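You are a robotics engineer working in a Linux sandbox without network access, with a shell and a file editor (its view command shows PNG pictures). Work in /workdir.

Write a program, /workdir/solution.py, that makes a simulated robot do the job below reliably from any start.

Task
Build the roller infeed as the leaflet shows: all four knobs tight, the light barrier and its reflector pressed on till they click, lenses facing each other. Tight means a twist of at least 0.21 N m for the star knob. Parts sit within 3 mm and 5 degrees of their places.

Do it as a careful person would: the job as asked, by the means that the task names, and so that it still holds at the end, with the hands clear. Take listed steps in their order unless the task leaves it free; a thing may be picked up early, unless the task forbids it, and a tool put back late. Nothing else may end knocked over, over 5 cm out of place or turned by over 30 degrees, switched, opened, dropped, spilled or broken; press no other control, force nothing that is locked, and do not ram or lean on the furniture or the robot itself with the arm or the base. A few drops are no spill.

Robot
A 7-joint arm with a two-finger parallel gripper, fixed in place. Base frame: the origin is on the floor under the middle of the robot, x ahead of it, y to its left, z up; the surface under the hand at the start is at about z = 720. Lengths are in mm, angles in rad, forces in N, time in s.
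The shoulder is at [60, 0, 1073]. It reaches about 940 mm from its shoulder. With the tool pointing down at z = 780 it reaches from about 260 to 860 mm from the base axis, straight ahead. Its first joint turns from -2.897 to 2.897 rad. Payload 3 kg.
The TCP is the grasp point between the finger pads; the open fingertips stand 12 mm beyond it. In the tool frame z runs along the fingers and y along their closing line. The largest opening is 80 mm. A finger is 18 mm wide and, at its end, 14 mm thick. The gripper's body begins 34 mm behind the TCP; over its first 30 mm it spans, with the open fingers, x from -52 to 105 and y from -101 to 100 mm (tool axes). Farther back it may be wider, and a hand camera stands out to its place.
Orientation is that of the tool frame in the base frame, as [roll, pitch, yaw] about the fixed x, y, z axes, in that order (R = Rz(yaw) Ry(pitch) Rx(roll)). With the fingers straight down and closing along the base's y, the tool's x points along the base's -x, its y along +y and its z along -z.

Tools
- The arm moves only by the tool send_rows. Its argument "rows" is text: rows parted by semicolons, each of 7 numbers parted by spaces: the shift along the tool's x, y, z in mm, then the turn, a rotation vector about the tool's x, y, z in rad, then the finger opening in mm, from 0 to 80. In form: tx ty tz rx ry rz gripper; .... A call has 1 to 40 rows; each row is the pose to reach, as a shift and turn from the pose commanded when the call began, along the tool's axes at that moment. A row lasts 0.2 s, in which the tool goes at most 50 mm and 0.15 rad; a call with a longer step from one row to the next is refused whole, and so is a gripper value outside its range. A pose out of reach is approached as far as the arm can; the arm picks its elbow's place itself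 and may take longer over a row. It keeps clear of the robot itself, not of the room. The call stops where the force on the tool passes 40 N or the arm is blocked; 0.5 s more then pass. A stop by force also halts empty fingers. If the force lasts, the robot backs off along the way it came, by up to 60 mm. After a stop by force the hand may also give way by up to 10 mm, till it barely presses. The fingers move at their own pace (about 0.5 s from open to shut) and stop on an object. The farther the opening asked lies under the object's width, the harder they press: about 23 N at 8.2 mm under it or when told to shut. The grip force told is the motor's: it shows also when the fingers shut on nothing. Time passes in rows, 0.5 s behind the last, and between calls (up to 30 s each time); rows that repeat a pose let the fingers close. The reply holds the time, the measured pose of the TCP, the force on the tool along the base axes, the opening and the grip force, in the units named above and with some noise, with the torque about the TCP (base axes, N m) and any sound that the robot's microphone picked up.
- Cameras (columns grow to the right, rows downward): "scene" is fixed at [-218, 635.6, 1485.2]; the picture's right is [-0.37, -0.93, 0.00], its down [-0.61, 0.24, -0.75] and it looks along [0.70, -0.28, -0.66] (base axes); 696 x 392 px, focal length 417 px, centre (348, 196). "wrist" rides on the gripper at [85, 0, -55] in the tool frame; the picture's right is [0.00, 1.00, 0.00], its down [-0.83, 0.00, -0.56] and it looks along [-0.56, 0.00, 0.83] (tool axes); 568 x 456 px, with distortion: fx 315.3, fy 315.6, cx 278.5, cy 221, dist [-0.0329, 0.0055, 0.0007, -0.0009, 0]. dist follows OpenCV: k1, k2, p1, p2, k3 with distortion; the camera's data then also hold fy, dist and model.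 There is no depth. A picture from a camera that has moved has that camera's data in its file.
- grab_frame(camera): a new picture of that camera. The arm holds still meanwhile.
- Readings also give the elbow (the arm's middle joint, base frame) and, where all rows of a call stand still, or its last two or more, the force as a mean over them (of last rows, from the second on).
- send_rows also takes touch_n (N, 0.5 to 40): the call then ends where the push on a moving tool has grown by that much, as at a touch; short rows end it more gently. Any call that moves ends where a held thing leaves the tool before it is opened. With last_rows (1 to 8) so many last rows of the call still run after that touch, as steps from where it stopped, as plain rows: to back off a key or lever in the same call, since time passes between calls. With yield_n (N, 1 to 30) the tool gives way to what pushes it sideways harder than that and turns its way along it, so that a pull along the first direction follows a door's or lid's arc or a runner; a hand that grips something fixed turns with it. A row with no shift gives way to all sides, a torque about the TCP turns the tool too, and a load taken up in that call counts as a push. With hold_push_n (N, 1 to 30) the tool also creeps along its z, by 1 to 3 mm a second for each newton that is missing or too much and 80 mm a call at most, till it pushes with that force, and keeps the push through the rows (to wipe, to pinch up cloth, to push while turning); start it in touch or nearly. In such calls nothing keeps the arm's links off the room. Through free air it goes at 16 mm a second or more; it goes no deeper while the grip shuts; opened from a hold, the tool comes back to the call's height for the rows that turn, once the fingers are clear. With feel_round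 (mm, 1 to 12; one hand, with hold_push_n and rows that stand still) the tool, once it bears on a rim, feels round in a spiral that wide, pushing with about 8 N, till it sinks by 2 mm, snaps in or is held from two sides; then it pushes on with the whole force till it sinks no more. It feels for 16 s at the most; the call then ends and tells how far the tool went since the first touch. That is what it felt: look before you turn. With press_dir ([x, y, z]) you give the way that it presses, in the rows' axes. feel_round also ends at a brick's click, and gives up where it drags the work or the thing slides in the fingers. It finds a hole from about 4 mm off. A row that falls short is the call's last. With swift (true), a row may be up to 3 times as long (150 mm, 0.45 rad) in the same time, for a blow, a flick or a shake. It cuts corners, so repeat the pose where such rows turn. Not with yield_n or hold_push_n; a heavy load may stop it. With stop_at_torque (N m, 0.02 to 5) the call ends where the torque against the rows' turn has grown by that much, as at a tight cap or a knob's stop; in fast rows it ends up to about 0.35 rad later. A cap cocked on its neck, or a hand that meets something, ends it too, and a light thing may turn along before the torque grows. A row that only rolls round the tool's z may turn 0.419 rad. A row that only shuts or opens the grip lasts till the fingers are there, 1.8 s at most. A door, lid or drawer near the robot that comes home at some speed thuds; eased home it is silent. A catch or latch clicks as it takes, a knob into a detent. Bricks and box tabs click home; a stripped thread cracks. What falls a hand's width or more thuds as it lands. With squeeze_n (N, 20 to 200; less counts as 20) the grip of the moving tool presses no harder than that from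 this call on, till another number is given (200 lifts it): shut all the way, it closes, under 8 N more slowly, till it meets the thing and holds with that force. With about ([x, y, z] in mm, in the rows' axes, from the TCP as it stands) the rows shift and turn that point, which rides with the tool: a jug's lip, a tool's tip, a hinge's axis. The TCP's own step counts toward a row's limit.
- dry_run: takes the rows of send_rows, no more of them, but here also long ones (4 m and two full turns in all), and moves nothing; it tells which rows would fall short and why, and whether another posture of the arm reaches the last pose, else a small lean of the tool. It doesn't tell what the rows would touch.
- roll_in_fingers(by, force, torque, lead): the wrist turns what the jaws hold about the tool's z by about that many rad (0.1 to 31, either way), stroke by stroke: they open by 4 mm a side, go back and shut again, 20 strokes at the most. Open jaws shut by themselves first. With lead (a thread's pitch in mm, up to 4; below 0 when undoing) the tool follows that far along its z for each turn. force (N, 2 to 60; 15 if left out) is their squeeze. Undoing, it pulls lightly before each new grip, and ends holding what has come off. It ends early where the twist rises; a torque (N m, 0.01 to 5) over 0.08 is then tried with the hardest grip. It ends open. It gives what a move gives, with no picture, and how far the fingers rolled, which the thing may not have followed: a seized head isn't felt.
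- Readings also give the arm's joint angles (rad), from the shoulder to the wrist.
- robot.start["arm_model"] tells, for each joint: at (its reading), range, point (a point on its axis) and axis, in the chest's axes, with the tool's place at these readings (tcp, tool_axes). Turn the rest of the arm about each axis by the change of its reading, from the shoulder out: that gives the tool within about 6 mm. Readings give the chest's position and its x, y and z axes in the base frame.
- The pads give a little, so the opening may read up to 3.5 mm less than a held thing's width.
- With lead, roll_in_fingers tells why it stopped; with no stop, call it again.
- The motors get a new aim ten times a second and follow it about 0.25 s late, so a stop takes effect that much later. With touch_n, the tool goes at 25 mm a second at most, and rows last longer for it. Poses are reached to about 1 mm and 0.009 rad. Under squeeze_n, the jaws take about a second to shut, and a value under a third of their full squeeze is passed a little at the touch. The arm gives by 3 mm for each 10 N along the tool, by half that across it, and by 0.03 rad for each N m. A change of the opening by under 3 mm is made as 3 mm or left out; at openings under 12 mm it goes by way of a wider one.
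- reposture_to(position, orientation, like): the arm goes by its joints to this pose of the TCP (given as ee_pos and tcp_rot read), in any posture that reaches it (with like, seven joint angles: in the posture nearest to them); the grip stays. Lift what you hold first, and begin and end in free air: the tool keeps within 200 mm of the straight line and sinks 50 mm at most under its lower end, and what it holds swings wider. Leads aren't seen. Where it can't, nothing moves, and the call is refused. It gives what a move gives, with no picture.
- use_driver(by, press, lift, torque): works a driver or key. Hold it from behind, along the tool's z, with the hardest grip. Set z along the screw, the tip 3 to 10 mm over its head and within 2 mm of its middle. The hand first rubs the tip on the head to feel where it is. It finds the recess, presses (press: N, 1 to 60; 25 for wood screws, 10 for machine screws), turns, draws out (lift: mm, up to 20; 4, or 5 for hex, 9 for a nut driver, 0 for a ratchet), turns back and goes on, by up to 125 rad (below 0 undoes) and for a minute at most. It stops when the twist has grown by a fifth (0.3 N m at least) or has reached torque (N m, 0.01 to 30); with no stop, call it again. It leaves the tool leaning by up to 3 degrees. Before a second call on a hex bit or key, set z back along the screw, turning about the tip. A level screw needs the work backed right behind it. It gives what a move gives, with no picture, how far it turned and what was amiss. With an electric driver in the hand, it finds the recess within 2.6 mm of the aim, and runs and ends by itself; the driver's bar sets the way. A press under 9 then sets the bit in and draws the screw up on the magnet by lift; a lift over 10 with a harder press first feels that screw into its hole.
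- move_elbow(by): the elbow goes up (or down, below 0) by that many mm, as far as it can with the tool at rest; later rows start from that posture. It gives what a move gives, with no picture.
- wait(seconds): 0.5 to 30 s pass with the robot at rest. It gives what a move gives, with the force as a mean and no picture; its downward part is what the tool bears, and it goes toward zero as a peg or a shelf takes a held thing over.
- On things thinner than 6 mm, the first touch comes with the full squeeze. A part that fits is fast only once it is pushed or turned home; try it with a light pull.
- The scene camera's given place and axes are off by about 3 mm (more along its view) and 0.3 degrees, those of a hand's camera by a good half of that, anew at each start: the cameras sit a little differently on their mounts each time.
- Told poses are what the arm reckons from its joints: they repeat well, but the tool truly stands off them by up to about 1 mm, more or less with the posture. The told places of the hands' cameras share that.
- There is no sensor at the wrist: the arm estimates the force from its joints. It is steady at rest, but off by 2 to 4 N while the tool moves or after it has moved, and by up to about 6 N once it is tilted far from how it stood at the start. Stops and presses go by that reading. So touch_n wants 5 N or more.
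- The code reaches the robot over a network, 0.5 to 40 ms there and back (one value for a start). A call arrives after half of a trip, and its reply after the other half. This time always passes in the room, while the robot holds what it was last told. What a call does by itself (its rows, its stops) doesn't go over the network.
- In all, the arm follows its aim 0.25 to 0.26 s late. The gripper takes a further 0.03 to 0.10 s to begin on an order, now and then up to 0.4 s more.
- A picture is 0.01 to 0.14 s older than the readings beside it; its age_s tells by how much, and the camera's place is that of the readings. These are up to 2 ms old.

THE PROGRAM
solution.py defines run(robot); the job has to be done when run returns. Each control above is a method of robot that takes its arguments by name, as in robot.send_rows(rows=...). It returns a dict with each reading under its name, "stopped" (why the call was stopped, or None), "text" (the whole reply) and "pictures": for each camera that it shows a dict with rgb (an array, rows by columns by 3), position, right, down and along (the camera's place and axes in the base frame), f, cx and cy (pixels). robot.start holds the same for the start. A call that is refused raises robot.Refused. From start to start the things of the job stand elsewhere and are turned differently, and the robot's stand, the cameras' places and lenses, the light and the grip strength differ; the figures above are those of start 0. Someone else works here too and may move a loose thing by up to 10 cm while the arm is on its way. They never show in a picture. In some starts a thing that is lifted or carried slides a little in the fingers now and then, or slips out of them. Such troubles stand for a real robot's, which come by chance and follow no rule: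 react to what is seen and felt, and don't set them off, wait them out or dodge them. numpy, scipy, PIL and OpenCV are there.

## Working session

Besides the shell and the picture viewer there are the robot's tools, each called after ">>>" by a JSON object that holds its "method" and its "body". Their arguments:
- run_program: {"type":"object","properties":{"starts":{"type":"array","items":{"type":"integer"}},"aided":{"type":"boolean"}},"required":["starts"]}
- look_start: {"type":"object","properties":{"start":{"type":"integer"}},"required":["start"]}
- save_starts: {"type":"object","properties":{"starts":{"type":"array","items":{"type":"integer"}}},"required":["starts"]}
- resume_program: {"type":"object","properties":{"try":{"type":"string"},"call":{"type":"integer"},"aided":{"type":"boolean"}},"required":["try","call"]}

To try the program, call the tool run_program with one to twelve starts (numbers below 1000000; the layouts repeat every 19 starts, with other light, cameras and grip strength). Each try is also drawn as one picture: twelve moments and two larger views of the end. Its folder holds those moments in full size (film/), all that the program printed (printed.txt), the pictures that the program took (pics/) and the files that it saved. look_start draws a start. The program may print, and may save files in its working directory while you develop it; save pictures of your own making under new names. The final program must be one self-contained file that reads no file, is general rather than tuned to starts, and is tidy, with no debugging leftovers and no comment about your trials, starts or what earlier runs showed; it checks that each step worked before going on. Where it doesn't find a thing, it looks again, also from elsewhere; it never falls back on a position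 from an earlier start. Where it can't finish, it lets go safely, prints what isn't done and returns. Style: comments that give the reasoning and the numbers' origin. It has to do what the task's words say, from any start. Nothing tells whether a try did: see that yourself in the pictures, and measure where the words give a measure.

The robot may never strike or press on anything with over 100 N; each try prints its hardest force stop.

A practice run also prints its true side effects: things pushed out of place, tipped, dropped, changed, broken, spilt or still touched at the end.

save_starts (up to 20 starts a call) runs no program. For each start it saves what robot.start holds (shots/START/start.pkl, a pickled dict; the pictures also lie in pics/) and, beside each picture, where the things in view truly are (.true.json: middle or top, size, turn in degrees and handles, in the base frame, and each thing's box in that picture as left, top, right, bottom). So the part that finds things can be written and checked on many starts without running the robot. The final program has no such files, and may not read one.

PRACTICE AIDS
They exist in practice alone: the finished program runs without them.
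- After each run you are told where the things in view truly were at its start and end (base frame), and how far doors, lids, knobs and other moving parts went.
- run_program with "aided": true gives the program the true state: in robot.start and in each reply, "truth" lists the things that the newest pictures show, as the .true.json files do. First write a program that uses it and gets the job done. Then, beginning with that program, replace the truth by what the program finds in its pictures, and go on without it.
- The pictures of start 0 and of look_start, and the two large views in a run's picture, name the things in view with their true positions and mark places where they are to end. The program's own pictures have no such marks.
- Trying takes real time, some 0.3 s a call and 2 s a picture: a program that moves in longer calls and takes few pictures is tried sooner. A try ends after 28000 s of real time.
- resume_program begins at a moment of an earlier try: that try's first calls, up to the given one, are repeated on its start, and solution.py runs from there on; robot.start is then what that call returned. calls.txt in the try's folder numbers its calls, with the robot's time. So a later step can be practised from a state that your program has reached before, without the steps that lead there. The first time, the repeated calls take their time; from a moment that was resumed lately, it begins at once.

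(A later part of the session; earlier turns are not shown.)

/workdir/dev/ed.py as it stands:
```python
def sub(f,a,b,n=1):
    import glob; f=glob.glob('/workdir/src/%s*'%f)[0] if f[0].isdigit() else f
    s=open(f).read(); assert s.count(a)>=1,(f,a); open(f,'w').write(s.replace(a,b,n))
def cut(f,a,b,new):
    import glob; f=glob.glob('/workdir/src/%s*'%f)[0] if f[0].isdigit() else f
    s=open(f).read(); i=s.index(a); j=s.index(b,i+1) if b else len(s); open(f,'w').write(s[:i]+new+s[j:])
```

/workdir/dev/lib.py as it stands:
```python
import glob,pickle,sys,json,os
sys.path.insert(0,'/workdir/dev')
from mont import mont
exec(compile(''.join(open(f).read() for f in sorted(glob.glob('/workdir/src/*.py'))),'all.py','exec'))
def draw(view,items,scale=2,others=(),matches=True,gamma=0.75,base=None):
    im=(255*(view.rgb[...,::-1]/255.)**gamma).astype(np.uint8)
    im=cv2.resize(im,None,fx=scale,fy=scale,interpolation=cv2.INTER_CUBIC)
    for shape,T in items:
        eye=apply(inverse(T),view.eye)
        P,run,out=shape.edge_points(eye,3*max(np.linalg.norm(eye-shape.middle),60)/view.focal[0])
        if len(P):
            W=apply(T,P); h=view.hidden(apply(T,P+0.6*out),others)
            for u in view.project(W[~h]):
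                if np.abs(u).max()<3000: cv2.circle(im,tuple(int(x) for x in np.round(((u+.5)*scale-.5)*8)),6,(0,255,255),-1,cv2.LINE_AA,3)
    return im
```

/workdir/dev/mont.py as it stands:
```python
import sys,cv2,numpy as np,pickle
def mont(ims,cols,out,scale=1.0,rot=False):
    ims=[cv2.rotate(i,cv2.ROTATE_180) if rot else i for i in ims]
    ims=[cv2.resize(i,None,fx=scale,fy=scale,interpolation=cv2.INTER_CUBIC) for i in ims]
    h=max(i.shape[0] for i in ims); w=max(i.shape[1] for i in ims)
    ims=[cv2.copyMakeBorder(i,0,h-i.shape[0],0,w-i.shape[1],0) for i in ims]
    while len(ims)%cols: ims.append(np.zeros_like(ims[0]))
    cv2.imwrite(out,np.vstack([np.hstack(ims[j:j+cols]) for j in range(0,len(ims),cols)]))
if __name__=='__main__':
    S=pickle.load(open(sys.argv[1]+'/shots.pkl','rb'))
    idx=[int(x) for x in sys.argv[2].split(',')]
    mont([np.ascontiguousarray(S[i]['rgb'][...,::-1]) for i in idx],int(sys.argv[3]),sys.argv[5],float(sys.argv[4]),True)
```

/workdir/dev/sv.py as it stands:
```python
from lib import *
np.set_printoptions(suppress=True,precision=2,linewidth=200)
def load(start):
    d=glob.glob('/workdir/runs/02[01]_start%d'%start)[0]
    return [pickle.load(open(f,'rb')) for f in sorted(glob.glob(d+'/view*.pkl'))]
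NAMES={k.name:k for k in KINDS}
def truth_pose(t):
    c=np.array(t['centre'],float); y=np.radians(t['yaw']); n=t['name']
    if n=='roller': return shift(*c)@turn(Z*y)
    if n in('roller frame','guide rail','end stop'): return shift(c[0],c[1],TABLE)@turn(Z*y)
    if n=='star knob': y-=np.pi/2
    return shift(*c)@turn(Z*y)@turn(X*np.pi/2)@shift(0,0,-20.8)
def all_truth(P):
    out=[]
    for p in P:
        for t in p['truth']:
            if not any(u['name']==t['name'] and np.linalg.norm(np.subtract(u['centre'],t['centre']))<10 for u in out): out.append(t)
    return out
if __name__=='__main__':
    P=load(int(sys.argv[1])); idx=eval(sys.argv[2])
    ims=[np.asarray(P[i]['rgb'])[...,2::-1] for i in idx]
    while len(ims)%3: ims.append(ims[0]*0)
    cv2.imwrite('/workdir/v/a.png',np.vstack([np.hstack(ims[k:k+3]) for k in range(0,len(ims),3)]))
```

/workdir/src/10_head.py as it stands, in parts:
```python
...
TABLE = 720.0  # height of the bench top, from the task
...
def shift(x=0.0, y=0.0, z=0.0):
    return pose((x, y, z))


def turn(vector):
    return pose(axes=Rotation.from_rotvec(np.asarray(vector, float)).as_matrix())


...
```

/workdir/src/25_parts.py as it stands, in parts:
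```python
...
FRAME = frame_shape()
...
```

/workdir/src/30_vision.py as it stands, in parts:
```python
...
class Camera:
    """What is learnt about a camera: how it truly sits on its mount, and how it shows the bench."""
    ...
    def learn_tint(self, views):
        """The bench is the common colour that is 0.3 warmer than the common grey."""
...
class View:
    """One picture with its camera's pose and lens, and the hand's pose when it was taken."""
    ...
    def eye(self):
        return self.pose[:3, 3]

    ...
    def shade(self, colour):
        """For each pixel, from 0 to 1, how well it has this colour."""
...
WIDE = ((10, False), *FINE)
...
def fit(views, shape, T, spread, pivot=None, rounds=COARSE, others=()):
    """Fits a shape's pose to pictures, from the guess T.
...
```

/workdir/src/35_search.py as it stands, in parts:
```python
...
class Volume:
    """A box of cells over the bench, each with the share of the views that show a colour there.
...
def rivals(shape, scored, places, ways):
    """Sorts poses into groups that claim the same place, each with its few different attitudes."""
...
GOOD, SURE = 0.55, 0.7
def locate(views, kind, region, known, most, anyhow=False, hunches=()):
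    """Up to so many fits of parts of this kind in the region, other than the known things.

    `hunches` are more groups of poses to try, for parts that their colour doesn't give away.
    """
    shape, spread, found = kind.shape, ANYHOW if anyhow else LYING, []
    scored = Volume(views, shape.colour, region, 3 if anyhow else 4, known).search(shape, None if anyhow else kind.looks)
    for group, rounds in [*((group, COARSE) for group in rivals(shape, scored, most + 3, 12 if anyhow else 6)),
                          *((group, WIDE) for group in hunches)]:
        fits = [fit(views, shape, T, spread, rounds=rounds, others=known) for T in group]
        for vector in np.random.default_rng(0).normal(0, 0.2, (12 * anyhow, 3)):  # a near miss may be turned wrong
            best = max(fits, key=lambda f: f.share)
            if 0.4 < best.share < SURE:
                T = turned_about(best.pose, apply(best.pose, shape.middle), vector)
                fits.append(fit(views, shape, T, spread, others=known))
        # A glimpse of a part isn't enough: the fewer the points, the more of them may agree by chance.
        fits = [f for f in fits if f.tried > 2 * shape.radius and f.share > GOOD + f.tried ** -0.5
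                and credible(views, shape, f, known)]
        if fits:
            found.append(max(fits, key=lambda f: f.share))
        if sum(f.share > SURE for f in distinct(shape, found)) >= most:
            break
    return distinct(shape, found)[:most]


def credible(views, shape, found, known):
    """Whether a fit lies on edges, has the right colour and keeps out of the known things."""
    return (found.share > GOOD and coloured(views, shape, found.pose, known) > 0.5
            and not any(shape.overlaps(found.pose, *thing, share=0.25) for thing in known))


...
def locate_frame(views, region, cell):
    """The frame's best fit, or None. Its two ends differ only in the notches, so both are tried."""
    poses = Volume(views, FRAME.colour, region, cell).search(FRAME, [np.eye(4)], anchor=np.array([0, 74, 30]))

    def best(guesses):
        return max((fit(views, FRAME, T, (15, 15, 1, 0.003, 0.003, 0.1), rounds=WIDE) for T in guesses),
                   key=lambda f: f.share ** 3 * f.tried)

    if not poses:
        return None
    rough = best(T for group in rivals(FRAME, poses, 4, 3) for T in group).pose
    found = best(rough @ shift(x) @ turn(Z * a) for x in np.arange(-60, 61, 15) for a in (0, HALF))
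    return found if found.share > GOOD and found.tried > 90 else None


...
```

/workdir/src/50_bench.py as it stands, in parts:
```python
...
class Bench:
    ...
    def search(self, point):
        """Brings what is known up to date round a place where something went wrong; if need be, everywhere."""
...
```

>>> {"method": "run_program", "body": {"starts": [108,109,110,111,112,113,114,115], "aided": true}}

```text
start 108: the program ran to its end; ended at 2130 s after 1107 calls; force stops 1, the hardest at 40 N; side effects: none; picture: runs/037_start108/film.png
truly, at the start (base frame, mm): roller frame middle [497.0, 300.0, 748.0], turned -44.0 degrees; roller middle [152.0, 279.0, 735.0], turned 63.0 degrees; roller middle [188.0, 397.0, 741.0], turned 36.0 degrees; roller middle [228.0, 426.0, 741.0], turned 36.0 degrees; roller middle [269.0, 455.0, 741.0], turned 36.0 degrees; roller middle [310.0, 485.0, 741.0], turned 36.0 degrees; roller middle [431.0, 600.0, 735.0], turned -159.0 degrees; guide rail middle [386.0, 218.0, 734.0], turned -46.0 degrees; guide rail middle [380.0, 143.0, 734.0], turned 133.0 degrees; end stop middle [595.0, 22.0, 753.0], turned -85.0 degrees; star knob middle [709.0, -44.0, 735.0], turned 71.0 degrees; star knob middle [778.0, 123.0, 735.0], turned -122.0 degrees; star knob middle [770.0, 262.0, 735.0], turned -30.0 degrees; star knob middle [626.0, 131.0, 735.0], turned -78.0 degrees; light barrier middle [499.0, -14.0, 730.0], turned 25.0 degrees; reflector middle [697.0, 189.0, 728.0], turned 167.0 degrees
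truly, at the end (base frame, mm): roller frame middle [496.0, 296.0, 748.0], turned -44.0 degrees; roller middle [534.0, 258.0, 757.0], turned -44.0 degrees; roller middle [502.0, 291.0, 757.0], turned -44.0 degrees; roller middle [468.0, 325.0, 757.0], turned -44.0 degrees; roller middle [433.0, 356.0, 757.0], turned -44.0 degrees; roller middle [400.0, 390.0, 757.0], turned -44.0 degrees; roller middle [570.0, 226.0, 757.0], turned 136.0 degrees; guide rail middle [520.0, 377.0, 780.0], turned -44.0 degrees; guide rail middle [416.0, 272.0, 780.0], turned 136.0 degrees; end stop middle [597.0, 199.0, 765.0], turned -44.0 degrees; star knob middle [472.0, 428.0, 791.0], turned 10.0 degrees; star knob middle [464.0, 220.0, 791.0], turned 138.0 degrees; star knob middle [572.0, 329.0, 791.0], turned -71.0 degrees; star knob middle [364.0, 318.0, 791.0], turned 45.0 degrees; light barrier middle [526.0, 158.0, 787.0], turned -44.0 degrees; reflector middle [636.0, 271.0, 787.0], turned -44.0 degrees
roller: dropped for the test
guide rail: dropped for the test
guide rail: the arm doesn't reach along that way
star knob: dropped for the test
star knob: dropped for the test
star knob: stopped in row 1: the force on the tool passed its limit at 40 N (the readings are from after the stop); the commanded pose is now the measured one
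reflector: dropped for the test
reflector: the part slipped out of the fingers
reflector: the part slipped out of the fingers
light barrier: dropped for the test
light barrier: the arm doesn't reach along that way
The roller infeed is built.
calls 1107 real 1661 sim 2130 {'grab': 153, 'send': 1105, 'repo': 18}

start 109: the program ran to its end; ended at 1399 s after 662 calls; force stops 0; side effects: none; picture: runs/037_start109/film.png
truly, at the start (base frame, mm): roller frame middle [461.0, 493.0, 748.0], turned -47.0 degrees; roller middle [144.0, 542.0, 741.0], turned 48.0 degrees; roller middle [177.0, 579.0, 741.0], turned 48.0 degrees; roller middle [210.0, 616.0, 741.0], turned 48.0 degrees; roller middle [244.0, 653.0, 741.0], turned 48.0 degrees; roller middle [277.0, 691.0, 741.0], turned 48.0 degrees; roller middle [310.0, 728.0, 741.0], turned 48.0 degrees; guide rail middle [342.0, 403.0, 734.0], turned -50.0 degrees; guide rail middle [327.0, 307.0, 734.0], turned 136.0 degrees; end stop middle [728.0, 360.0, 753.0], turned 17.0 degrees; star knob middle [620.0, 348.0, 735.0], turned -134.0 degrees; star knob middle [566.0, 178.0, 735.0], turned -66.0 degrees; star knob middle [729.0, 189.0, 735.0], turned -172.0 degrees; star knob middle [495.0, 157.0, 735.0], turned -55.0 degrees; light barrier middle [595.0, 261.0, 730.0], turned 32.0 degrees; reflector middle [461.0, 277.0, 728.0], turned 33.0 degrees
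truly, at the end (base frame, mm): roller frame middle [460.0, 493.0, 748.0], turned -47.0 degrees; roller middle [531.0, 419.0, 757.0], turned -47.0 degrees; roller middle [498.0, 454.0, 757.0], turned -47.0 degrees; roller middle [465.0, 488.0, 757.0], turned -47.0 degrees; roller middle [401.0, 556.0, 757.0], turned -47.0 degrees; roller middle [368.0, 590.0, 757.0], turned -47.0 degrees; roller middle [434.0, 523.0, 757.0], turned -47.0 degrees; guide rail middle [488.0, 573.0, 780.0], turned -47.0 degrees; guide rail middle [343.0, 441.0, 723.0], turned 139.0 degrees; end stop middle [558.0, 392.0, 765.0], turned 133.0 degrees; star knob middle [620.0, 394.0, 731.0], turned 153.0 degrees; star knob middle [547.0, 184.0, 735.0], turned -2.0 degrees; star knob middle [729.0, 189.0, 735.0], turned -172.0 degrees; star knob middle [495.0, 157.0, 735.0], turned -55.0 degrees; light barrier middle [583.0, 312.0, 730.0], turned -17.0 degrees; reflector middle [461.0, 277.0, 728.0], turned 33.0 degrees
end stop: dropped for the test
end stop: it didn't stay as it was set down
end stop: the arm doesn't reach along that way
end stop: the part slipped out of the fingers
end stop: it didn't stay as it was set down
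end stop: it didn't stay as it was set down
end stop: it didn't stay as it was set down
end stop: it didn't stay as it was set down
end stop: it didn't stay as it was set down
end stop: it didn't stay as it was set down
guide rail: it isn't where it was
guide rail: dropped for the test
guide rail: the hand has no room to take it
guide rail: the hand has no room to take it
guide rail: the hand has no room to take it
guide rail: the hand has no room to take it
guide rail: the hand has no room to take it
guide rail: the hand has no room to take it
guide rail: the hand has no room to take it
guide rail: the hand has no room to take it
guide rail: the hand has no room to take it
guide rail: the hand has no room to take it
guide rail: the hand has no room to take it
guide rail: the hand has no room to take it
guide rail: the hand has no room to take it
guide rail: the hand has no room to take it
Stopped: no try with the guide rail worked.
Not mounted: guide rail, star knob, star knob, star knob, star knob, reflector, light barrier.
calls 662 real 1173 sim 1400 {'grab': 141, 'send': 461, 'repo': 22}

start 110: the program ran to its end; ended at 1936 s after 944 calls; force stops 0; side effects: none; picture: runs/037_start110/film.png
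truly, at the start (base frame, mm): roller frame middle [450.0, 450.0, 748.0], turned -44.0 degrees; roller middle [75.0, 492.0, 741.0], turned 38.0 degrees; roller middle [114.0, 523.0, 741.0], turned 38.0 degrees; roller middle [153.0, 554.0, 741.0], turned 38.0 degrees; roller middle [193.0, 585.0, 741.0], turned 38.0 degrees; roller middle [345.0, 696.0, 735.0], turned 27.0 degrees; roller middle [271.0, 646.0, 741.0], turned 38.0 degrees; guide rail middle [311.0, 385.0, 734.0], turned -50.0 degrees; guide rail middle [243.0, 343.0, 734.0], turned -43.0 degrees; end stop middle [586.0, 202.0, 753.0], turned 155.0 degrees; star knob middle [515.0, 233.0, 735.0], turned -99.0 degrees; star knob middle [397.0, 218.0, 735.0], turned 166.0 degrees; star knob middle [656.0, 155.0, 735.0], turned 41.0 degrees; star knob middle [553.0, 73.0, 735.0], turned 91.0 degrees; light barrier middle [717.0, 314.0, 730.0], turned 57.0 degrees; reflector middle [494.0, 119.0, 728.0], turned 93.0 degrees
truly, at the end (base frame, mm): roller frame middle [449.0, 449.0, 748.0], turned -44.0 degrees; roller middle [523.0, 378.0, 757.0], turned -44.0 degrees; roller middle [489.0, 412.0, 757.0], turned -44.0 degrees; roller middle [455.0, 444.0, 757.0], turned -44.0 degrees; roller middle [421.0, 476.0, 757.0], turned 136.0 degrees; roller middle [387.0, 509.0, 757.0], turned -44.0 degrees; roller middle [353.0, 541.0, 757.0], turned -43.0 degrees; guide rail middle [472.0, 530.0, 780.0], turned -44.0 degrees; guide rail middle [370.0, 423.0, 780.0], turned 136.0 degrees; end stop middle [550.0, 351.0, 765.0], turned 136.0 degrees; star knob middle [423.0, 580.0, 791.0], turned -146.0 degrees; star knob middle [317.0, 469.0, 791.0], turned -111.0 degrees; star knob middle [420.0, 372.0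, 791.0], turned -16.0 degrees; star knob middle [525.0, 482.0, 791.0], turned -87.0 degrees; light barrier middle [480.0, 311.0, 787.0], turned -44.0 degrees; reflector middle [589.0, 425.0, 787.0], turned -44.0 degrees
roller: dropped for the test
roller: dropped for the test
roller: dropped for the test
star knob: dropped for the test
reflector: dropped for the test
reflector: it isn't where it was
light barrier: dropped for the test
The roller infeed is built.
calls 944 real 1566 sim 1936 {'grab': 134, 'send': 1021, 'repo': 16}

start 111: the program ran to its end; ended at 32 s after 12 calls; force stops 0; side effects: none; picture: runs/037_start111/film.png
truly, at the start (base frame, mm): roller frame middle [492.0, 477.0, 748.0], turned -41.0 degrees; roller middle [108.0, 508.0, 735.0], turned -143.0 degrees; roller middle [195.0, 591.0, 741.0], turned 39.0 degrees; roller middle [234.0, 622.0, 741.0], turned 39.0 degrees; roller middle [273.0, 654.0, 741.0], turned 39.0 degrees; roller middle [312.0, 685.0, 741.0], turned 39.0 degrees; roller middle [351.0, 717.0, 741.0], turned 39.0 degrees; guide rail middle [336.0, 422.0, 734.0], turned -40.0 degrees; guide rail middle [286.0, 350.0, 734.0], turned 131.0 degrees; end stop middle [647.0, 329.0, 753.0], turned 134.0 degrees; star knob middle [436.0, 201.0, 735.0], turned -44.0 degrees; star knob middle [530.0, 145.0, 735.0], turned 179.0 degrees; star knob middle [579.0, 209.0, 735.0], turned -22.0 degrees; star knob middle [604.0, 96.0, 735.0], turned 34.0 degrees; light barrier middle [497.0, 271.0, 730.0], turned -92.0 degrees; reflector middle [678.0, 227.0, 728.0], turned -76.0 degrees
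truly, at the end (base frame, mm): roller frame middle [492.0, 477.0, 748.0], turned -41.0 degrees; roller middle [108.0, 508.0, 735.0], turned -143.0 degrees; roller middle [195.0, 591.0, 741.0], turned 39.0 degrees; roller middle [234.0, 622.0, 741.0], turned 39.0 degrees; roller middle [273.0, 654.0, 741.0], turned 39.0 degrees; roller middle [312.0, 685.0, 741.0], turned 39.0 degrees; roller middle [351.0, 717.0, 741.0], turned 39.0 degrees; guide rail middle [336.0, 422.0, 734.0], turned -40.0 degrees; guide rail middle [286.0, 350.0, 734.0], turned 131.0 degrees; end stop middle [647.0, 329.0, 753.0], turned 134.0 degrees; star knob middle [436.0, 201.0, 735.0], turned -44.0 degrees; star knob middle [530.0, 145.0, 735.0], turned 179.0 degrees; star knob middle [579.0, 209.0, 735.0], turned -22.0 degrees; star knob middle [604.0, 96.0, 735.0], turned 34.0 degrees; light barrier middle [497.0, 271.0, 730.0], turned -92.0 degrees; reflector middle [678.0, 227.0, 728.0], turned -76.0 degrees
Stopped: the frame isn't to be seen.
Not mounted: roller, roller, roller, roller, roller, roller, end stop, guide rail, guide rail, star knob, star knob, star knob, star knob, reflector, light barrier.
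calls 12 real 23 sim 32 {'grab': 4, 'send': 9}

start 112: the program ran to its end; ended at 1905 s after 1038 calls; force stops 0; side effects: none; picture: runs/037_start112/film.png
truly, at the start (base frame, mm): roller frame middle [447.0, 403.0, 748.0], turned -49.0 degrees; roller middle [183.0, 351.0, 735.0], turned 136.0 degrees; roller middle [120.0, 444.0, 741.0], turned 51.0 degrees; roller middle [151.0, 482.0, 741.0], turned 51.0 degrees; roller middle [183.0, 521.0, 741.0], turned 51.0 degrees; roller middle [215.0, 560.0, 741.0], turned 51.0 degrees; roller middle [352.0, 719.0, 735.0], turned 175.0 degrees; guide rail middle [390.0, 200.0, 734.0], turned -44.0 degrees; guide rail middle [292.0, 222.0, 734.0], turned 134.0 degrees; end stop middle [617.0, 222.0, 753.0], turned 89.0 degrees; star knob middle [581.0, 50.0, 735.0], turned -3.0 degrees; star knob middle [532.0, 169.0, 735.0], turned 71.0 degrees; star knob middle [701.0, 144.0, 735.0], turned -73.0 degrees; star knob middle [498.0, -4.0, 735.0], turned 131.0 degrees; light barrier middle [782.0, 234.0, 730.0], turned -157.0 degrees; reflector middle [382.0, 66.0, 728.0], turned -46.0 degrees
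truly, at the end (base frame, mm): roller frame middle [447.0, 403.0, 748.0], turned -49.0 degrees; roller middle [421.0, 433.0, 757.0], turned 131.0 degrees; roller middle [482.0, 362.0, 757.0], turned 131.0 degrees; roller middle [452.0, 398.0, 757.0], turned -49.0 degrees; roller middle [390.0, 468.0, 757.0], turned -49.0 degrees; roller middle [359.0, 504.0, 757.0], turned -49.0 degrees; roller middle [514.0, 326.0, 757.0], turned 131.0 degrees; guide rail middle [477.0, 482.0, 780.0], turned -49.0 degrees; guide rail middle [365.0, 385.0, 780.0], turned 131.0 degrees; end stop middle [539.0, 296.0, 765.0], turned 131.0 degrees; star knob middle [408.0, 328.0, 791.0], turned -162.0 degrees; star knob middle [317.0, 434.0, 791.0], turned -72.0 degrees; star knob middle [432.0, 537.0, 791.0], turned 131.0 degrees; star knob middle [526.0, 429.0, 791.0], turned -53.0 degrees; light barrier middle [465.0, 262.0, 787.0], turned -49.0 degrees; reflector middle [584.0, 366.0, 787.0], turned -49.0 degrees
roller: dropped for the test
guide rail: dropped for the test
guide rail: how it sits in the fingers can't be told
guide rail: how it sits in the fingers can't be told
guide rail: dropped for the test
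star knob: dropped for the test
The roller infeed is built.
calls 1038 real 1526 sim 1905 {'grab': 112, 'send': 1084, 'repo': 11}

start 113: the program ran to its end; ended at 1537 s after 666 calls; force stops 0; side effects: infeed knob0 on the floor; picture: runs/037_start113/film.png
truly, at the start (base frame, mm): roller frame middle [577.0, 399.0, 748.0], turned -48.0 degrees; roller middle [243.0, 408.0, 741.0], turned 44.0 degrees; roller middle [278.0, 443.0, 741.0], turned 44.0 degrees; roller middle [314.0, 478.0, 741.0], turned 44.0 degrees; roller middle [350.0, 513.0, 741.0], turned 44.0 degrees; roller middle [386.0, 548.0, 741.0], turned 44.0 degrees; roller middle [425.0, 740.0, 735.0], turned -84.0 degrees; guide rail middle [459.0, 292.0, 734.0], turned -42.0 degrees; guide rail middle [421.0, 234.0, 734.0], turned 140.0 degrees; end stop middle [882.0, 272.0, 753.0], turned -155.0 degrees; star knob middle [641.0, 0.0, 735.0], turned -149.0 degrees; star knob middle [665.0, 85.0, 735.0], turned 93.0 degrees; star knob middle [761.0, 249.0, 735.0], turned 20.0 degrees; star knob middle [578.0, 172.0, 735.0], turned 16.0 degrees; light barrier middle [761.0, 147.0, 730.0], turned 112.0 degrees; reflector middle [782.0, 24.0, 728.0], turned -40.0 degrees
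truly, at the end (base frame, mm): roller frame middle [577.0, 399.0, 748.0], turned -48.0 degrees; roller middle [613.0, 358.0, 757.0], turned -48.0 degrees; roller middle [582.0, 393.0, 757.0], turned -48.0 degrees; roller middle [550.0, 428.0, 757.0], turned -48.0 degrees; roller middle [646.0, 324.0, 757.0], turned -47.0 degrees; guide rail middle [459.0, 292.0, 734.0], turned -42.0 degrees; guide rail middle [421.0, 234.0, 734.0], turned 140.0 degrees; end stop middle [671.0, 70.0, 786.0], turned 70.0 degrees; star knob middle [834.0, -892.0, 11.0], turned 96.0 degrees; star knob middle [853.0, -108.0, 734.0], turned 153.0 degrees; star knob middle [851.0, 136.0, 735.0], turned -147.0 degrees; star knob middle [553.0, 186.0, 733.0], turned 153.0 degrees; light barrier middle [761.0, 147.0, 730.0], turned 112.0 degrees; reflector middle [782.0, 24.0, 728.0], turned -40.0 degrees
roller: dropped for the test
end stop: dropped for the test
end stop: the arm doesn't reach along that way
end stop: how it sits in the fingers can't be told
end stop: how it sits in the fingers can't be told
end stop: it had to be put down anyhow
end stop: it didn't stay as it was set down
end stop: it didn't stay as it was set down
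end stop: it didn't stay as it was set down
end stop: it didn't stay as it was set down
end stop: it didn't stay as it was set down
end stop: the arm doesn't reach along that way
end stop: it didn't stay as it was set down
end stop: it didn't stay as it was set down
end stop: it didn't stay as it was set down
end stop: it didn't stay as it was set down
Stopped: no try with the end stop worked.
Not mounted: end stop, guide rail, guide rail, star knob, star knob, star knob, star knob, reflector, light barrier.
calls 666 real 1462 sim 1537 {'grab': 169, 'send': 491, 'repo': 23}

start 114: the program ran to its end; ended at 2331 s after 1009 calls; force stops 0; side effects: none; picture: runs/037_start114/film.png
truly, at the start (base frame, mm): roller frame middle [574.0, 394.0, 748.0], turned -45.0 degrees; roller middle [194.0, 463.0, 741.0], turned 44.0 degrees; roller middle [230.0, 498.0, 741.0], turned 44.0 degrees; roller middle [266.0, 533.0, 741.0], turned 44.0 degrees; roller middle [273.0, 319.0, 735.0], turned -135.0 degrees; roller middle [325.0, 616.0, 741.0], turned 44.0 degrees; roller middle [466.0, 727.0, 735.0], turned -12.0 degrees; guide rail middle [410.0, 357.0, 734.0], turned -49.0 degrees; guide rail middle [376.0, 304.0, 734.0], turned 138.0 degrees; end stop middle [878.0, 148.0, 753.0], turned 66.0 degrees; star knob middle [722.0, 63.0, 735.0], turned -27.0 degrees; star knob middle [784.0, 254.0, 735.0], turned 107.0 degrees; star knob middle [574.0, 104.0, 735.0], turned -34.0 degrees; star knob middle [735.0, 212.0, 735.0], turned 115.0 degrees; light barrier middle [638.0, 135.0, 730.0], turned -55.0 degrees; reflector middle [668.0, 11.0, 728.0], turned -136.0 degrees
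truly, at the end (base frame, mm): roller frame middle [574.0, 394.0, 748.0], turned -45.0 degrees; roller middle [612.0, 356.0, 757.0], turned -45.0 degrees; roller middle [545.0, 422.0, 757.0], turned -45.0 degrees; roller middle [513.0, 455.0, 757.0], turned 135.0 degrees; roller middle [580.0, 389.0, 757.0], turned 135.0 degrees; roller middle [479.0, 487.0, 757.0], turned -45.0 degrees; roller middle [646.0, 323.0, 757.0], turned -45.0 degrees; guide rail middle [494.0, 369.0, 780.0], turned 135.0 degrees; guide rail middle [598.0, 475.0, 780.0], turned -45.0 degrees; end stop middle [674.0, 295.0, 765.0], turned -45.0 degrees; star knob middle [551.0, 526.0, 791.0], turned 16.0 degrees; star knob middle [712.0, 294.0, 735.0], turned 126.0 degrees; star knob middle [470.0, 337.0, 741.0], turned -147.0 degrees; star knob middle [651.0, 427.0, 791.0], turned 40.0 degrees; light barrier middle [665.0, 93.0, 730.0], turned -95.0 degrees; reflector middle [667.0, 13.0, 728.0], turned -134.0 degrees
roller: dropped for the test
roller: dropped for the test
roller: the jaws didn't close on it as they should
roller: the jaws didn't close on it as they should
roller: the jaws didn't close on it as they should
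roller: it didn't go home
roller: it didn't go home
roller: it didn't go home
roller: it met something on its way down
roller: it met something on its way down
roller: it didn't stay as it was set down
roller: how it sits in the fingers can't be told
roller: dropped for the test
end stop: dropped for the test
end stop: it met something on its way down
end stop: it isn't where it was
end stop: the arm doesn't reach along that way
end stop: it isn't where it was
end stop: the hand has no room to take it
end stop: the hand has no room to take it
end stop: the arm doesn't reach along that way
end stop: it didn't stay as it was set down
star knob: dropped for the test
star knob: it isn't where it was
star knob: it isn't where it was
star knob: it isn't where it was
star knob: it isn't where it was
star knob: it isn't where it was
star knob: it isn't where it was
star knob: the arm doesn't reach along that way
star knob: it isn't where it was
star knob: it isn't where it was
star knob: the arm doesn't reach along that way
star knob: it isn't where it was
star knob: it isn't where it was
star knob: it isn't where it was
star knob: it isn't where it was
Stopped: no try with the star knob worked.
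Not mounted: star knob, star knob, reflector, light barrier.
calls 1009 real 1859 sim 2331 {'grab': 178, 'send': 975, 'repo': 38}

start 115: the program ran to its end; ended at 2411 s after 1061 calls; force stops 5, the hardest at 43 N; side effects: none; picture: runs/037_start115/film.png
truly, at the start (base frame, mm): roller frame middle [604.0, -27.0, 748.0], turned -91.0 degrees; roller middle [350.0, 249.0, 741.0], turned 2.0 degrees; roller middle [401.0, 227.0, 741.0], turned 3.0 degrees; roller middle [451.0, 229.0, 741.0], turned 3.0 degrees; roller middle [501.0, 232.0, 741.0], turned 3.0 degrees; roller middle [551.0, 234.0, 741.0], turned 3.0 degrees; roller middle [681.0, 223.0, 735.0], turned 8.0 degrees; guide rail middle [426.0, 20.0, 734.0], turned 96.0 degrees; guide rail middle [336.0, -56.0, 734.0], turned 93.0 degrees; end stop middle [706.0, -336.0, 753.0], turned 68.0 degrees; star knob middle [420.0, -198.0, 735.0], turned -80.0 degrees; star knob middle [344.0, -449.0, 735.0], turned 44.0 degrees; star knob middle [445.0, -432.0, 735.0], turned 116.0 degrees; star knob middle [666.0, -268.0, 735.0], turned -174.0 degrees; light barrier middle [524.0, -371.0, 730.0], turned 57.0 degrees; reflector middle [451.0, -344.0, 728.0], turned 136.0 degrees
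truly, at the end (base frame, mm): roller frame middle [602.0, -26.0, 748.0], turned -91.0 degrees; roller middle [599.0, -128.0, 757.0], turned -91.0 degrees; roller middle [600.0, -81.0, 757.0], turned -91.0 degrees; roller middle [602.0, -35.0, 757.0], turned -91.0 degrees; roller middle [603.0, 13.0, 757.0], turned -91.0 degrees; roller middle [602.0, 60.0, 757.0], turned -91.0 degrees; roller middle [603.0, 107.0, 757.0], turned 89.0 degrees; guide rail middle [677.0, 12.0, 780.0], turned -91.0 degrees; guide rail middle [529.0, 14.0, 780.0], turned 89.0 degrees; end stop middle [598.0, -167.0, 765.0], turned 89.0 degrees; star knob middle [678.0, -58.0, 791.0], turned 110.0 degrees; star knob middle [681.0, 81.0, 791.0], turned -56.0 degrees; star knob middle [645.0, -12.0, 762.0], turned -55.0 degrees; star knob middle [525.0, 84.0, 791.0], turned -161.0 degrees; light barrier middle [524.0, -371.0, 730.0], turned 57.0 degrees; reflector middle [451.0, -344.0, 728.0], turned 136.0 degrees
end stop: dropped for the test
end stop: how it sits in the fingers can't be told
end stop: how it sits in the fingers can't be told
end stop: it had to be put down anyhow
end stop: the arm doesn't reach along that way
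end stop: it didn't stay as it was set down
end stop: it didn't stay as it was set down
end stop: it didn't stay as it was set down
end stop: it didn't stay as it was set down
guide rail: dropped for the test
star knob: dropped for the test
star knob: it has turned in the fingers
star knob: it had to be put down anyhow
star knob: the arm doesn't reach along that way
star knob: stopped in row 2: the force on the tool passed its limit at 40 N (the readings are from after the stop); the commanded pose is now the measured one
star knob: the hand has no room to take it
star knob: the jaws didn't close on it as they should
star knob: the jaws didn't close on it as they should
star knob: the hand has no room to take it
star knob: the jaws didn't close on it as they should
star knob: the jaws didn't close on it as they should
star knob: the hand has no room to take it
star knob: the jaws didn't close on it as they should
star knob: the hand has no room to take it
star knob: the hand has no room to take it
star knob: the hand has no room to take it
star knob: the hand has no room to take it
star knob: the hand has no room to take it
star knob: the jaws didn't close on it as they should
star knob: the jaws didn't close on it as they should
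Stopped: no try with the star knob worked.
Not mounted: star knob, reflector, light barrier.
calls 1061 real 1915 sim 2412 {'grab': 164, 'send': 1165, 'repo': 29}
```

```bash
cd /workdir && ls runs/037_start111/pics; cat runs/037_start111/calls.txt | cut -c1-100; cd dev; python - <<'EOF'
from lib import *
fs=sorted(glob.glob('/workdir/runs/037_start111/pics/*scene.png'))
mont([cv2.imread(f) for f in fs[:6]],3,'/workdir/v/a.png')
EOF
```

```text
000_scene.json
000_scene.png
000_wrist.json
000_wrist.png
001_scene.json
001_scene.png
004_scene.json
004_scene.png
007_scene.json
007_scene.png
010_scene.json
010_scene.png
013_scene.json
013_scene.png
015_scene.json
015_scene.png
1 0.0 s grab_frame
2 5.6 s send_rows
3 5.6 s grab_frame
4 10.7 s send_rows
5 10.7 s grab_frame
6 18.8 s send_rows
7 18.8 s grab_frame
8 25.1 s send_rows
9 25.1 s grab_frame
10 30.1 s send_rows
11 30.1 s grab_frame
12 32.2 s send_rows
```

View /workdir/v/a.png

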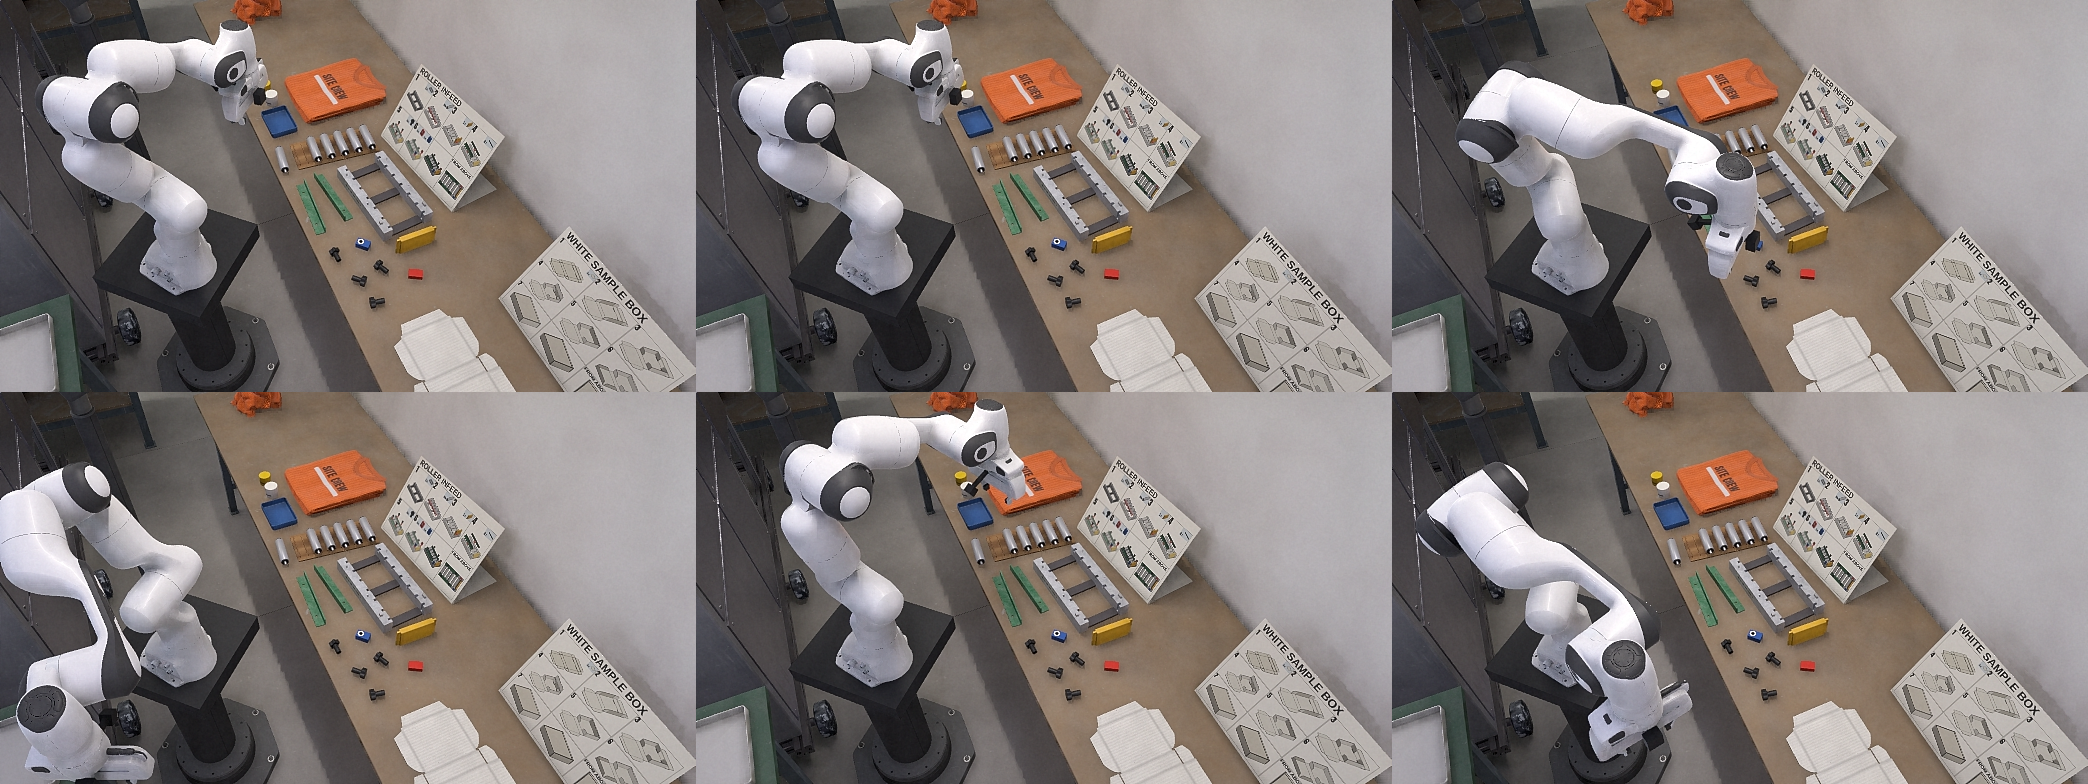

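```bash
cd /workdir/dev && cat > t57.py <<'EOF'
from sv import *
def scene(f):
    p=json.load(open(f[:-3]+'json')); p['rgb']=cv2.imread(f)[...,::-1]; return p
if __name__=='__main__':
  ims=[]
  for f in sorted(glob.glob('/workdir/runs/037_start111/pics/*scene.png'))[1:7:3]:
    v=View(scene(f),Camera()); v.camera.learn_tint([v]); print(v.camera.tint)
    poses=Volume([v],'metal',(shift(300,0,TABLE),(1300,1900,56)),7).search(FRAME,[np.eye(4)],anchor=np.array([0,74,30]))
    for g in rivals(FRAME,poses,4,3):
        print([(T[:2,3].round(),fit([v],FRAME,T,(15,15,1,.003,.003,.1),rounds=WIDE)[1:]) for T in g])
    print(fit([v],FRAME,shift(492,477,720)@turn(Z*np.radians(-41)),(15,15,1,.003,.003,.1),rounds=WIDE)[1:])
    ims+=[cv2.cvtColor(np.uint8(255*v.shade(c)),cv2.COLOR_GRAY2BGR) for c in('metal','bench')]
  mont(ims[:2],2,'/workdir/v/a.png')
EOF
python t57.py | sed -E 's/np.(int|float)(64|32)\(([0-9.]{1,4})[0-9]*\)/\3/g; s/array//g'
```

```text
[0.32 0.  ]
[(([492., 488.]), (1.0, 86)), (([498., 490.]), (1.0, 87)), (([496., 491.]), (1.0, 87))]
[(([-306.,  747.]), (0.38, 63)), (([-274.,  763.]), (0.37, 61)), (([-348.,  672.]), (0.32, 62))]
[(([-207.,  694.]), (0.27, 69)), (([-405.,  678.]), (0.33, 57)), (([-89., 699.]), (0.42, 75))]
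[(([557., 717.]), (0.49, 81)), (([547., 833.]), (0.45, 74)), (([455., 707.]), (0.53, 76))]
(1.0, 87)
[0.32 0.  ]
[(([492., 487.]), (1.0, 86)), (([494., 486.]), (1.0, 86)), (([500., 489.]), (1.0, 87))]
[(([-438.,  741.]), (0.27, 65)), (([-398.,  706.]), (0.24, 66)), (([-420.,  720.]), (0.34, 69))]
[(([-290.,  644.]), (0.36, 63)), (([-229.,  600.]), (0.14, 71)), (([-189.,  510.]), (0.13, 73))]
[(([1024.,  737.]), (0.08, 85)), (([1040.,  720.]), (0.08, 80)), (([1004.,  784.]), (0.09, 76))]
(1.0, 87)
```

View /workdir/v/a.png

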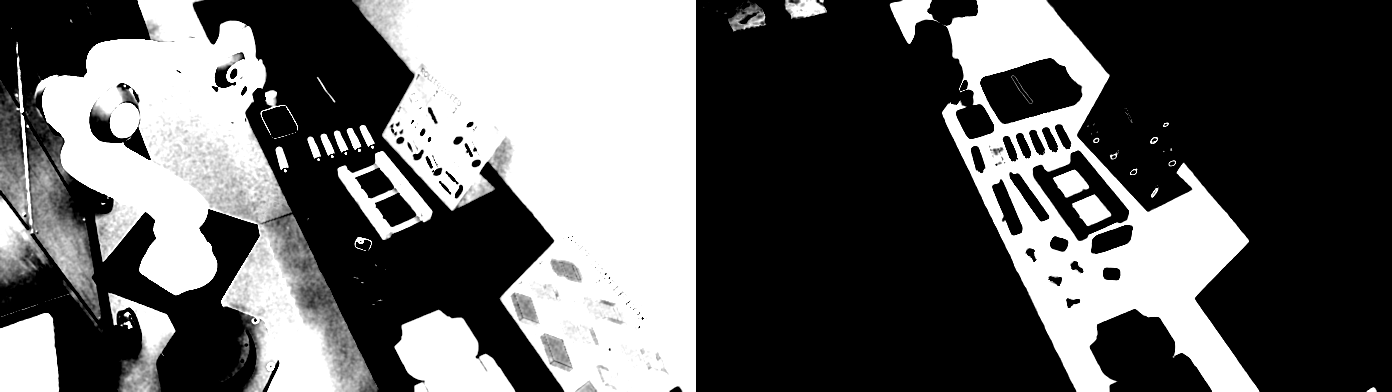

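```bash
cd /workdir/dev && cat > /tmp/e.py <<'EOF'
from ed import *
sub('35','''    return found if found.share > GOOD and found.tried > 90 else None''','''    return found if convincing(found, 55) else None''')
sub('35','''        # A glimpse of a part isn't enough: the fewer the points, the more of them may agree by chance.
        fits = [f for f in fits if f.tried > 2 * shape.radius and f.share > GOOD + f.tried ** -0.5
                and credible(views, shape, f, known)]
''','''        fits = [f for f in fits if convincing(f, 2 * shape.radius) and credible(views, shape, f, known)]
''')
sub('35','''def credible(views''','''def convincing(found, least):
    """Whether a fit with at least so many points agrees better than it might by chance."""
    return found.tried > least and found.share > GOOD + found.tried ** -0.5


def credible(views''')
EOF
PYTHONPATH=. python /tmp/e.py; ls ../shots | tr '\n' ' '; ls ../shots/0 ../shots/0/pics; df -h /workdir | tail -1
```

```text
0 1 10 11 12 13 14 15 16 17 18 2 3 4 5 6 7 8 9 ../shots/0:
pics
start.pkl

../shots/0/pics:
000_scene.json
000_scene.png
000_scene.true.json
000_wrist.json
000_wrist.png
000_wrist.true.json
/dev/vda        252G  7.6G   74G  10% /
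```

>>> {"method": "save_starts", "body": {"starts": [200,201,202,203,204,205,206,207,208,209,210,211,212,213,214,215,216,217,218,219]}}

```text
shots/200: start.pkl, pics/000_scene.true.json, pics/000_wrist.true.json
shots/201: start.pkl, pics/000_scene.true.json, pics/000_wrist.true.json
shots/202: start.pkl, pics/000_scene.true.json, pics/000_wrist.true.json
shots/203: start.pkl, pics/000_scene.true.json, pics/000_wrist.true.json
shots/204: start.pkl, pics/000_scene.true.json, pics/000_wrist.true.json
shots/205: start.pkl, pics/000_scene.true.json, pics/000_wrist.true.json
shots/206: start.pkl, pics/000_scene.true.json, pics/000_wrist.true.json
shots/207: start.pkl, pics/000_scene.true.json, pics/000_wrist.true.json
shots/208: start.pkl, pics/000_scene.true.json, pics/000_wrist.true.json
shots/209: start.pkl, pics/000_scene.true.json, pics/000_wrist.true.json
shots/210: start.pkl, pics/000_scene.true.json, pics/000_wrist.true.json
shots/211: start.pkl, pics/000_scene.true.json, pics/000_wrist.true.json
shots/212: start.pkl, pics/000_scene.true.json, pics/000_wrist.true.json
shots/213: start.pkl, pics/000_scene.true.json, pics/000_wrist.true.json
shots/214: start.pkl, pics/000_scene.true.json, pics/000_wrist.true.json
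shots/215: start.pkl, pics/000_scene.true.json, pics/000_wrist.true.json
shots/216: start.pkl, pics/000_scene.true.json, pics/000_wrist.true.json
shots/217: start.pkl, pics/000_scene.true.json, pics/000_wrist.true.json
shots/218: start.pkl, pics/000_scene.true.json, pics/000_wrist.true.json
shots/219: start.pkl, pics/000_scene.true.json, pics/000_wrist.true.json
```

>>> {"method": "save_starts", "body": {"starts": [220,221,222,223,224,225,226,227,228,229,230,231,232,233,234,235,236,237,238,239]}}

```text
shots/220: start.pkl, pics/000_scene.true.json, pics/000_wrist.true.json
shots/221: start.pkl, pics/000_scene.true.json, pics/000_wrist.true.json
shots/222: start.pkl, pics/000_scene.true.json, pics/000_wrist.true.json
shots/223: start.pkl, pics/000_scene.true.json, pics/000_wrist.true.json
shots/224: start.pkl, pics/000_scene.true.json, pics/000_wrist.true.json
shots/225: start.pkl, pics/000_scene.true.json, pics/000_wrist.true.json
shots/226: start.pkl, pics/000_scene.true.json, pics/000_wrist.true.json
shots/227: start.pkl, pics/000_scene.true.json, pics/000_wrist.true.json
shots/228: start.pkl, pics/000_scene.true.json, pics/000_wrist.true.json
shots/229: start.pkl, pics/000_scene.true.json, pics/000_wrist.true.json
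shots/230: start.pkl, pics/000_scene.true.json, pics/000_wrist.true.json
shots/231: start.pkl, pics/000_scene.true.json, pics/000_wrist.true.json
shots/232: start.pkl, pics/000_scene.true.json, pics/000_wrist.true.json
shots/233: start.pkl, pics/000_scene.true.json, pics/000_wrist.true.json
shots/234: start.pkl, pics/000_scene.true.json, pics/000_wrist.true.json
shots/235: start.pkl, pics/000_scene.true.json, pics/000_wrist.true.json
shots/236: start.pkl, pics/000_scene.true.json, pics/000_wrist.true.json
shots/237: start.pkl, pics/000_scene.true.json, pics/000_wrist.true.json
shots/238: start.pkl, pics/000_scene.true.json, pics/000_wrist.true.json
shots/239: start.pkl, pics/000_scene.true.json, pics/000_wrist.true.json
```

>>> {"method": "save_starts", "body": {"starts": [240,241,242,243,244,245,246,247,248,249,250,251,252,253,254,255,256,257,258,259]}}

```text
shots/240: start.pkl, pics/000_scene.true.json, pics/000_wrist.true.json
shots/241: start.pkl, pics/000_scene.true.json, pics/000_wrist.true.json
shots/242: start.pkl, pics/000_scene.true.json, pics/000_wrist.true.json
shots/243: start.pkl, pics/000_scene.true.json, pics/000_wrist.true.json
shots/244: start.pkl, pics/000_scene.true.json, pics/000_wrist.true.json
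shots/245: start.pkl, pics/000_scene.true.json, pics/000_wrist.true.json
shots/246: start.pkl, pics/000_scene.true.json, pics/000_wrist.true.json
shots/247: start.pkl, pics/000_scene.true.json, pics/000_wrist.true.json
shots/248: start.pkl, pics/000_scene.true.json, pics/000_wrist.true.json
shots/249: start.pkl, pics/000_scene.true.json, pics/000_wrist.true.json
shots/250: start.pkl, pics/000_scene.true.json, pics/000_wrist.true.json
shots/251: start.pkl, pics/000_scene.true.json, pics/000_wrist.true.json
shots/252: start.pkl, pics/000_scene.true.json, pics/000_wrist.true.json
shots/253: start.pkl, pics/000_scene.true.json, pics/000_wrist.true.json
shots/254: start.pkl, pics/000_scene.true.json, pics/000_wrist.true.json
shots/255: start.pkl, pics/000_scene.true.json, pics/000_wrist.true.json
shots/256: start.pkl, pics/000_scene.true.json, pics/000_wrist.true.json
shots/257: start.pkl, pics/000_scene.true.json, pics/000_wrist.true.json
shots/258: start.pkl, pics/000_scene.true.json, pics/000_wrist.true.json
shots/259: start.pkl, pics/000_scene.true.json, pics/000_wrist.true.json
```

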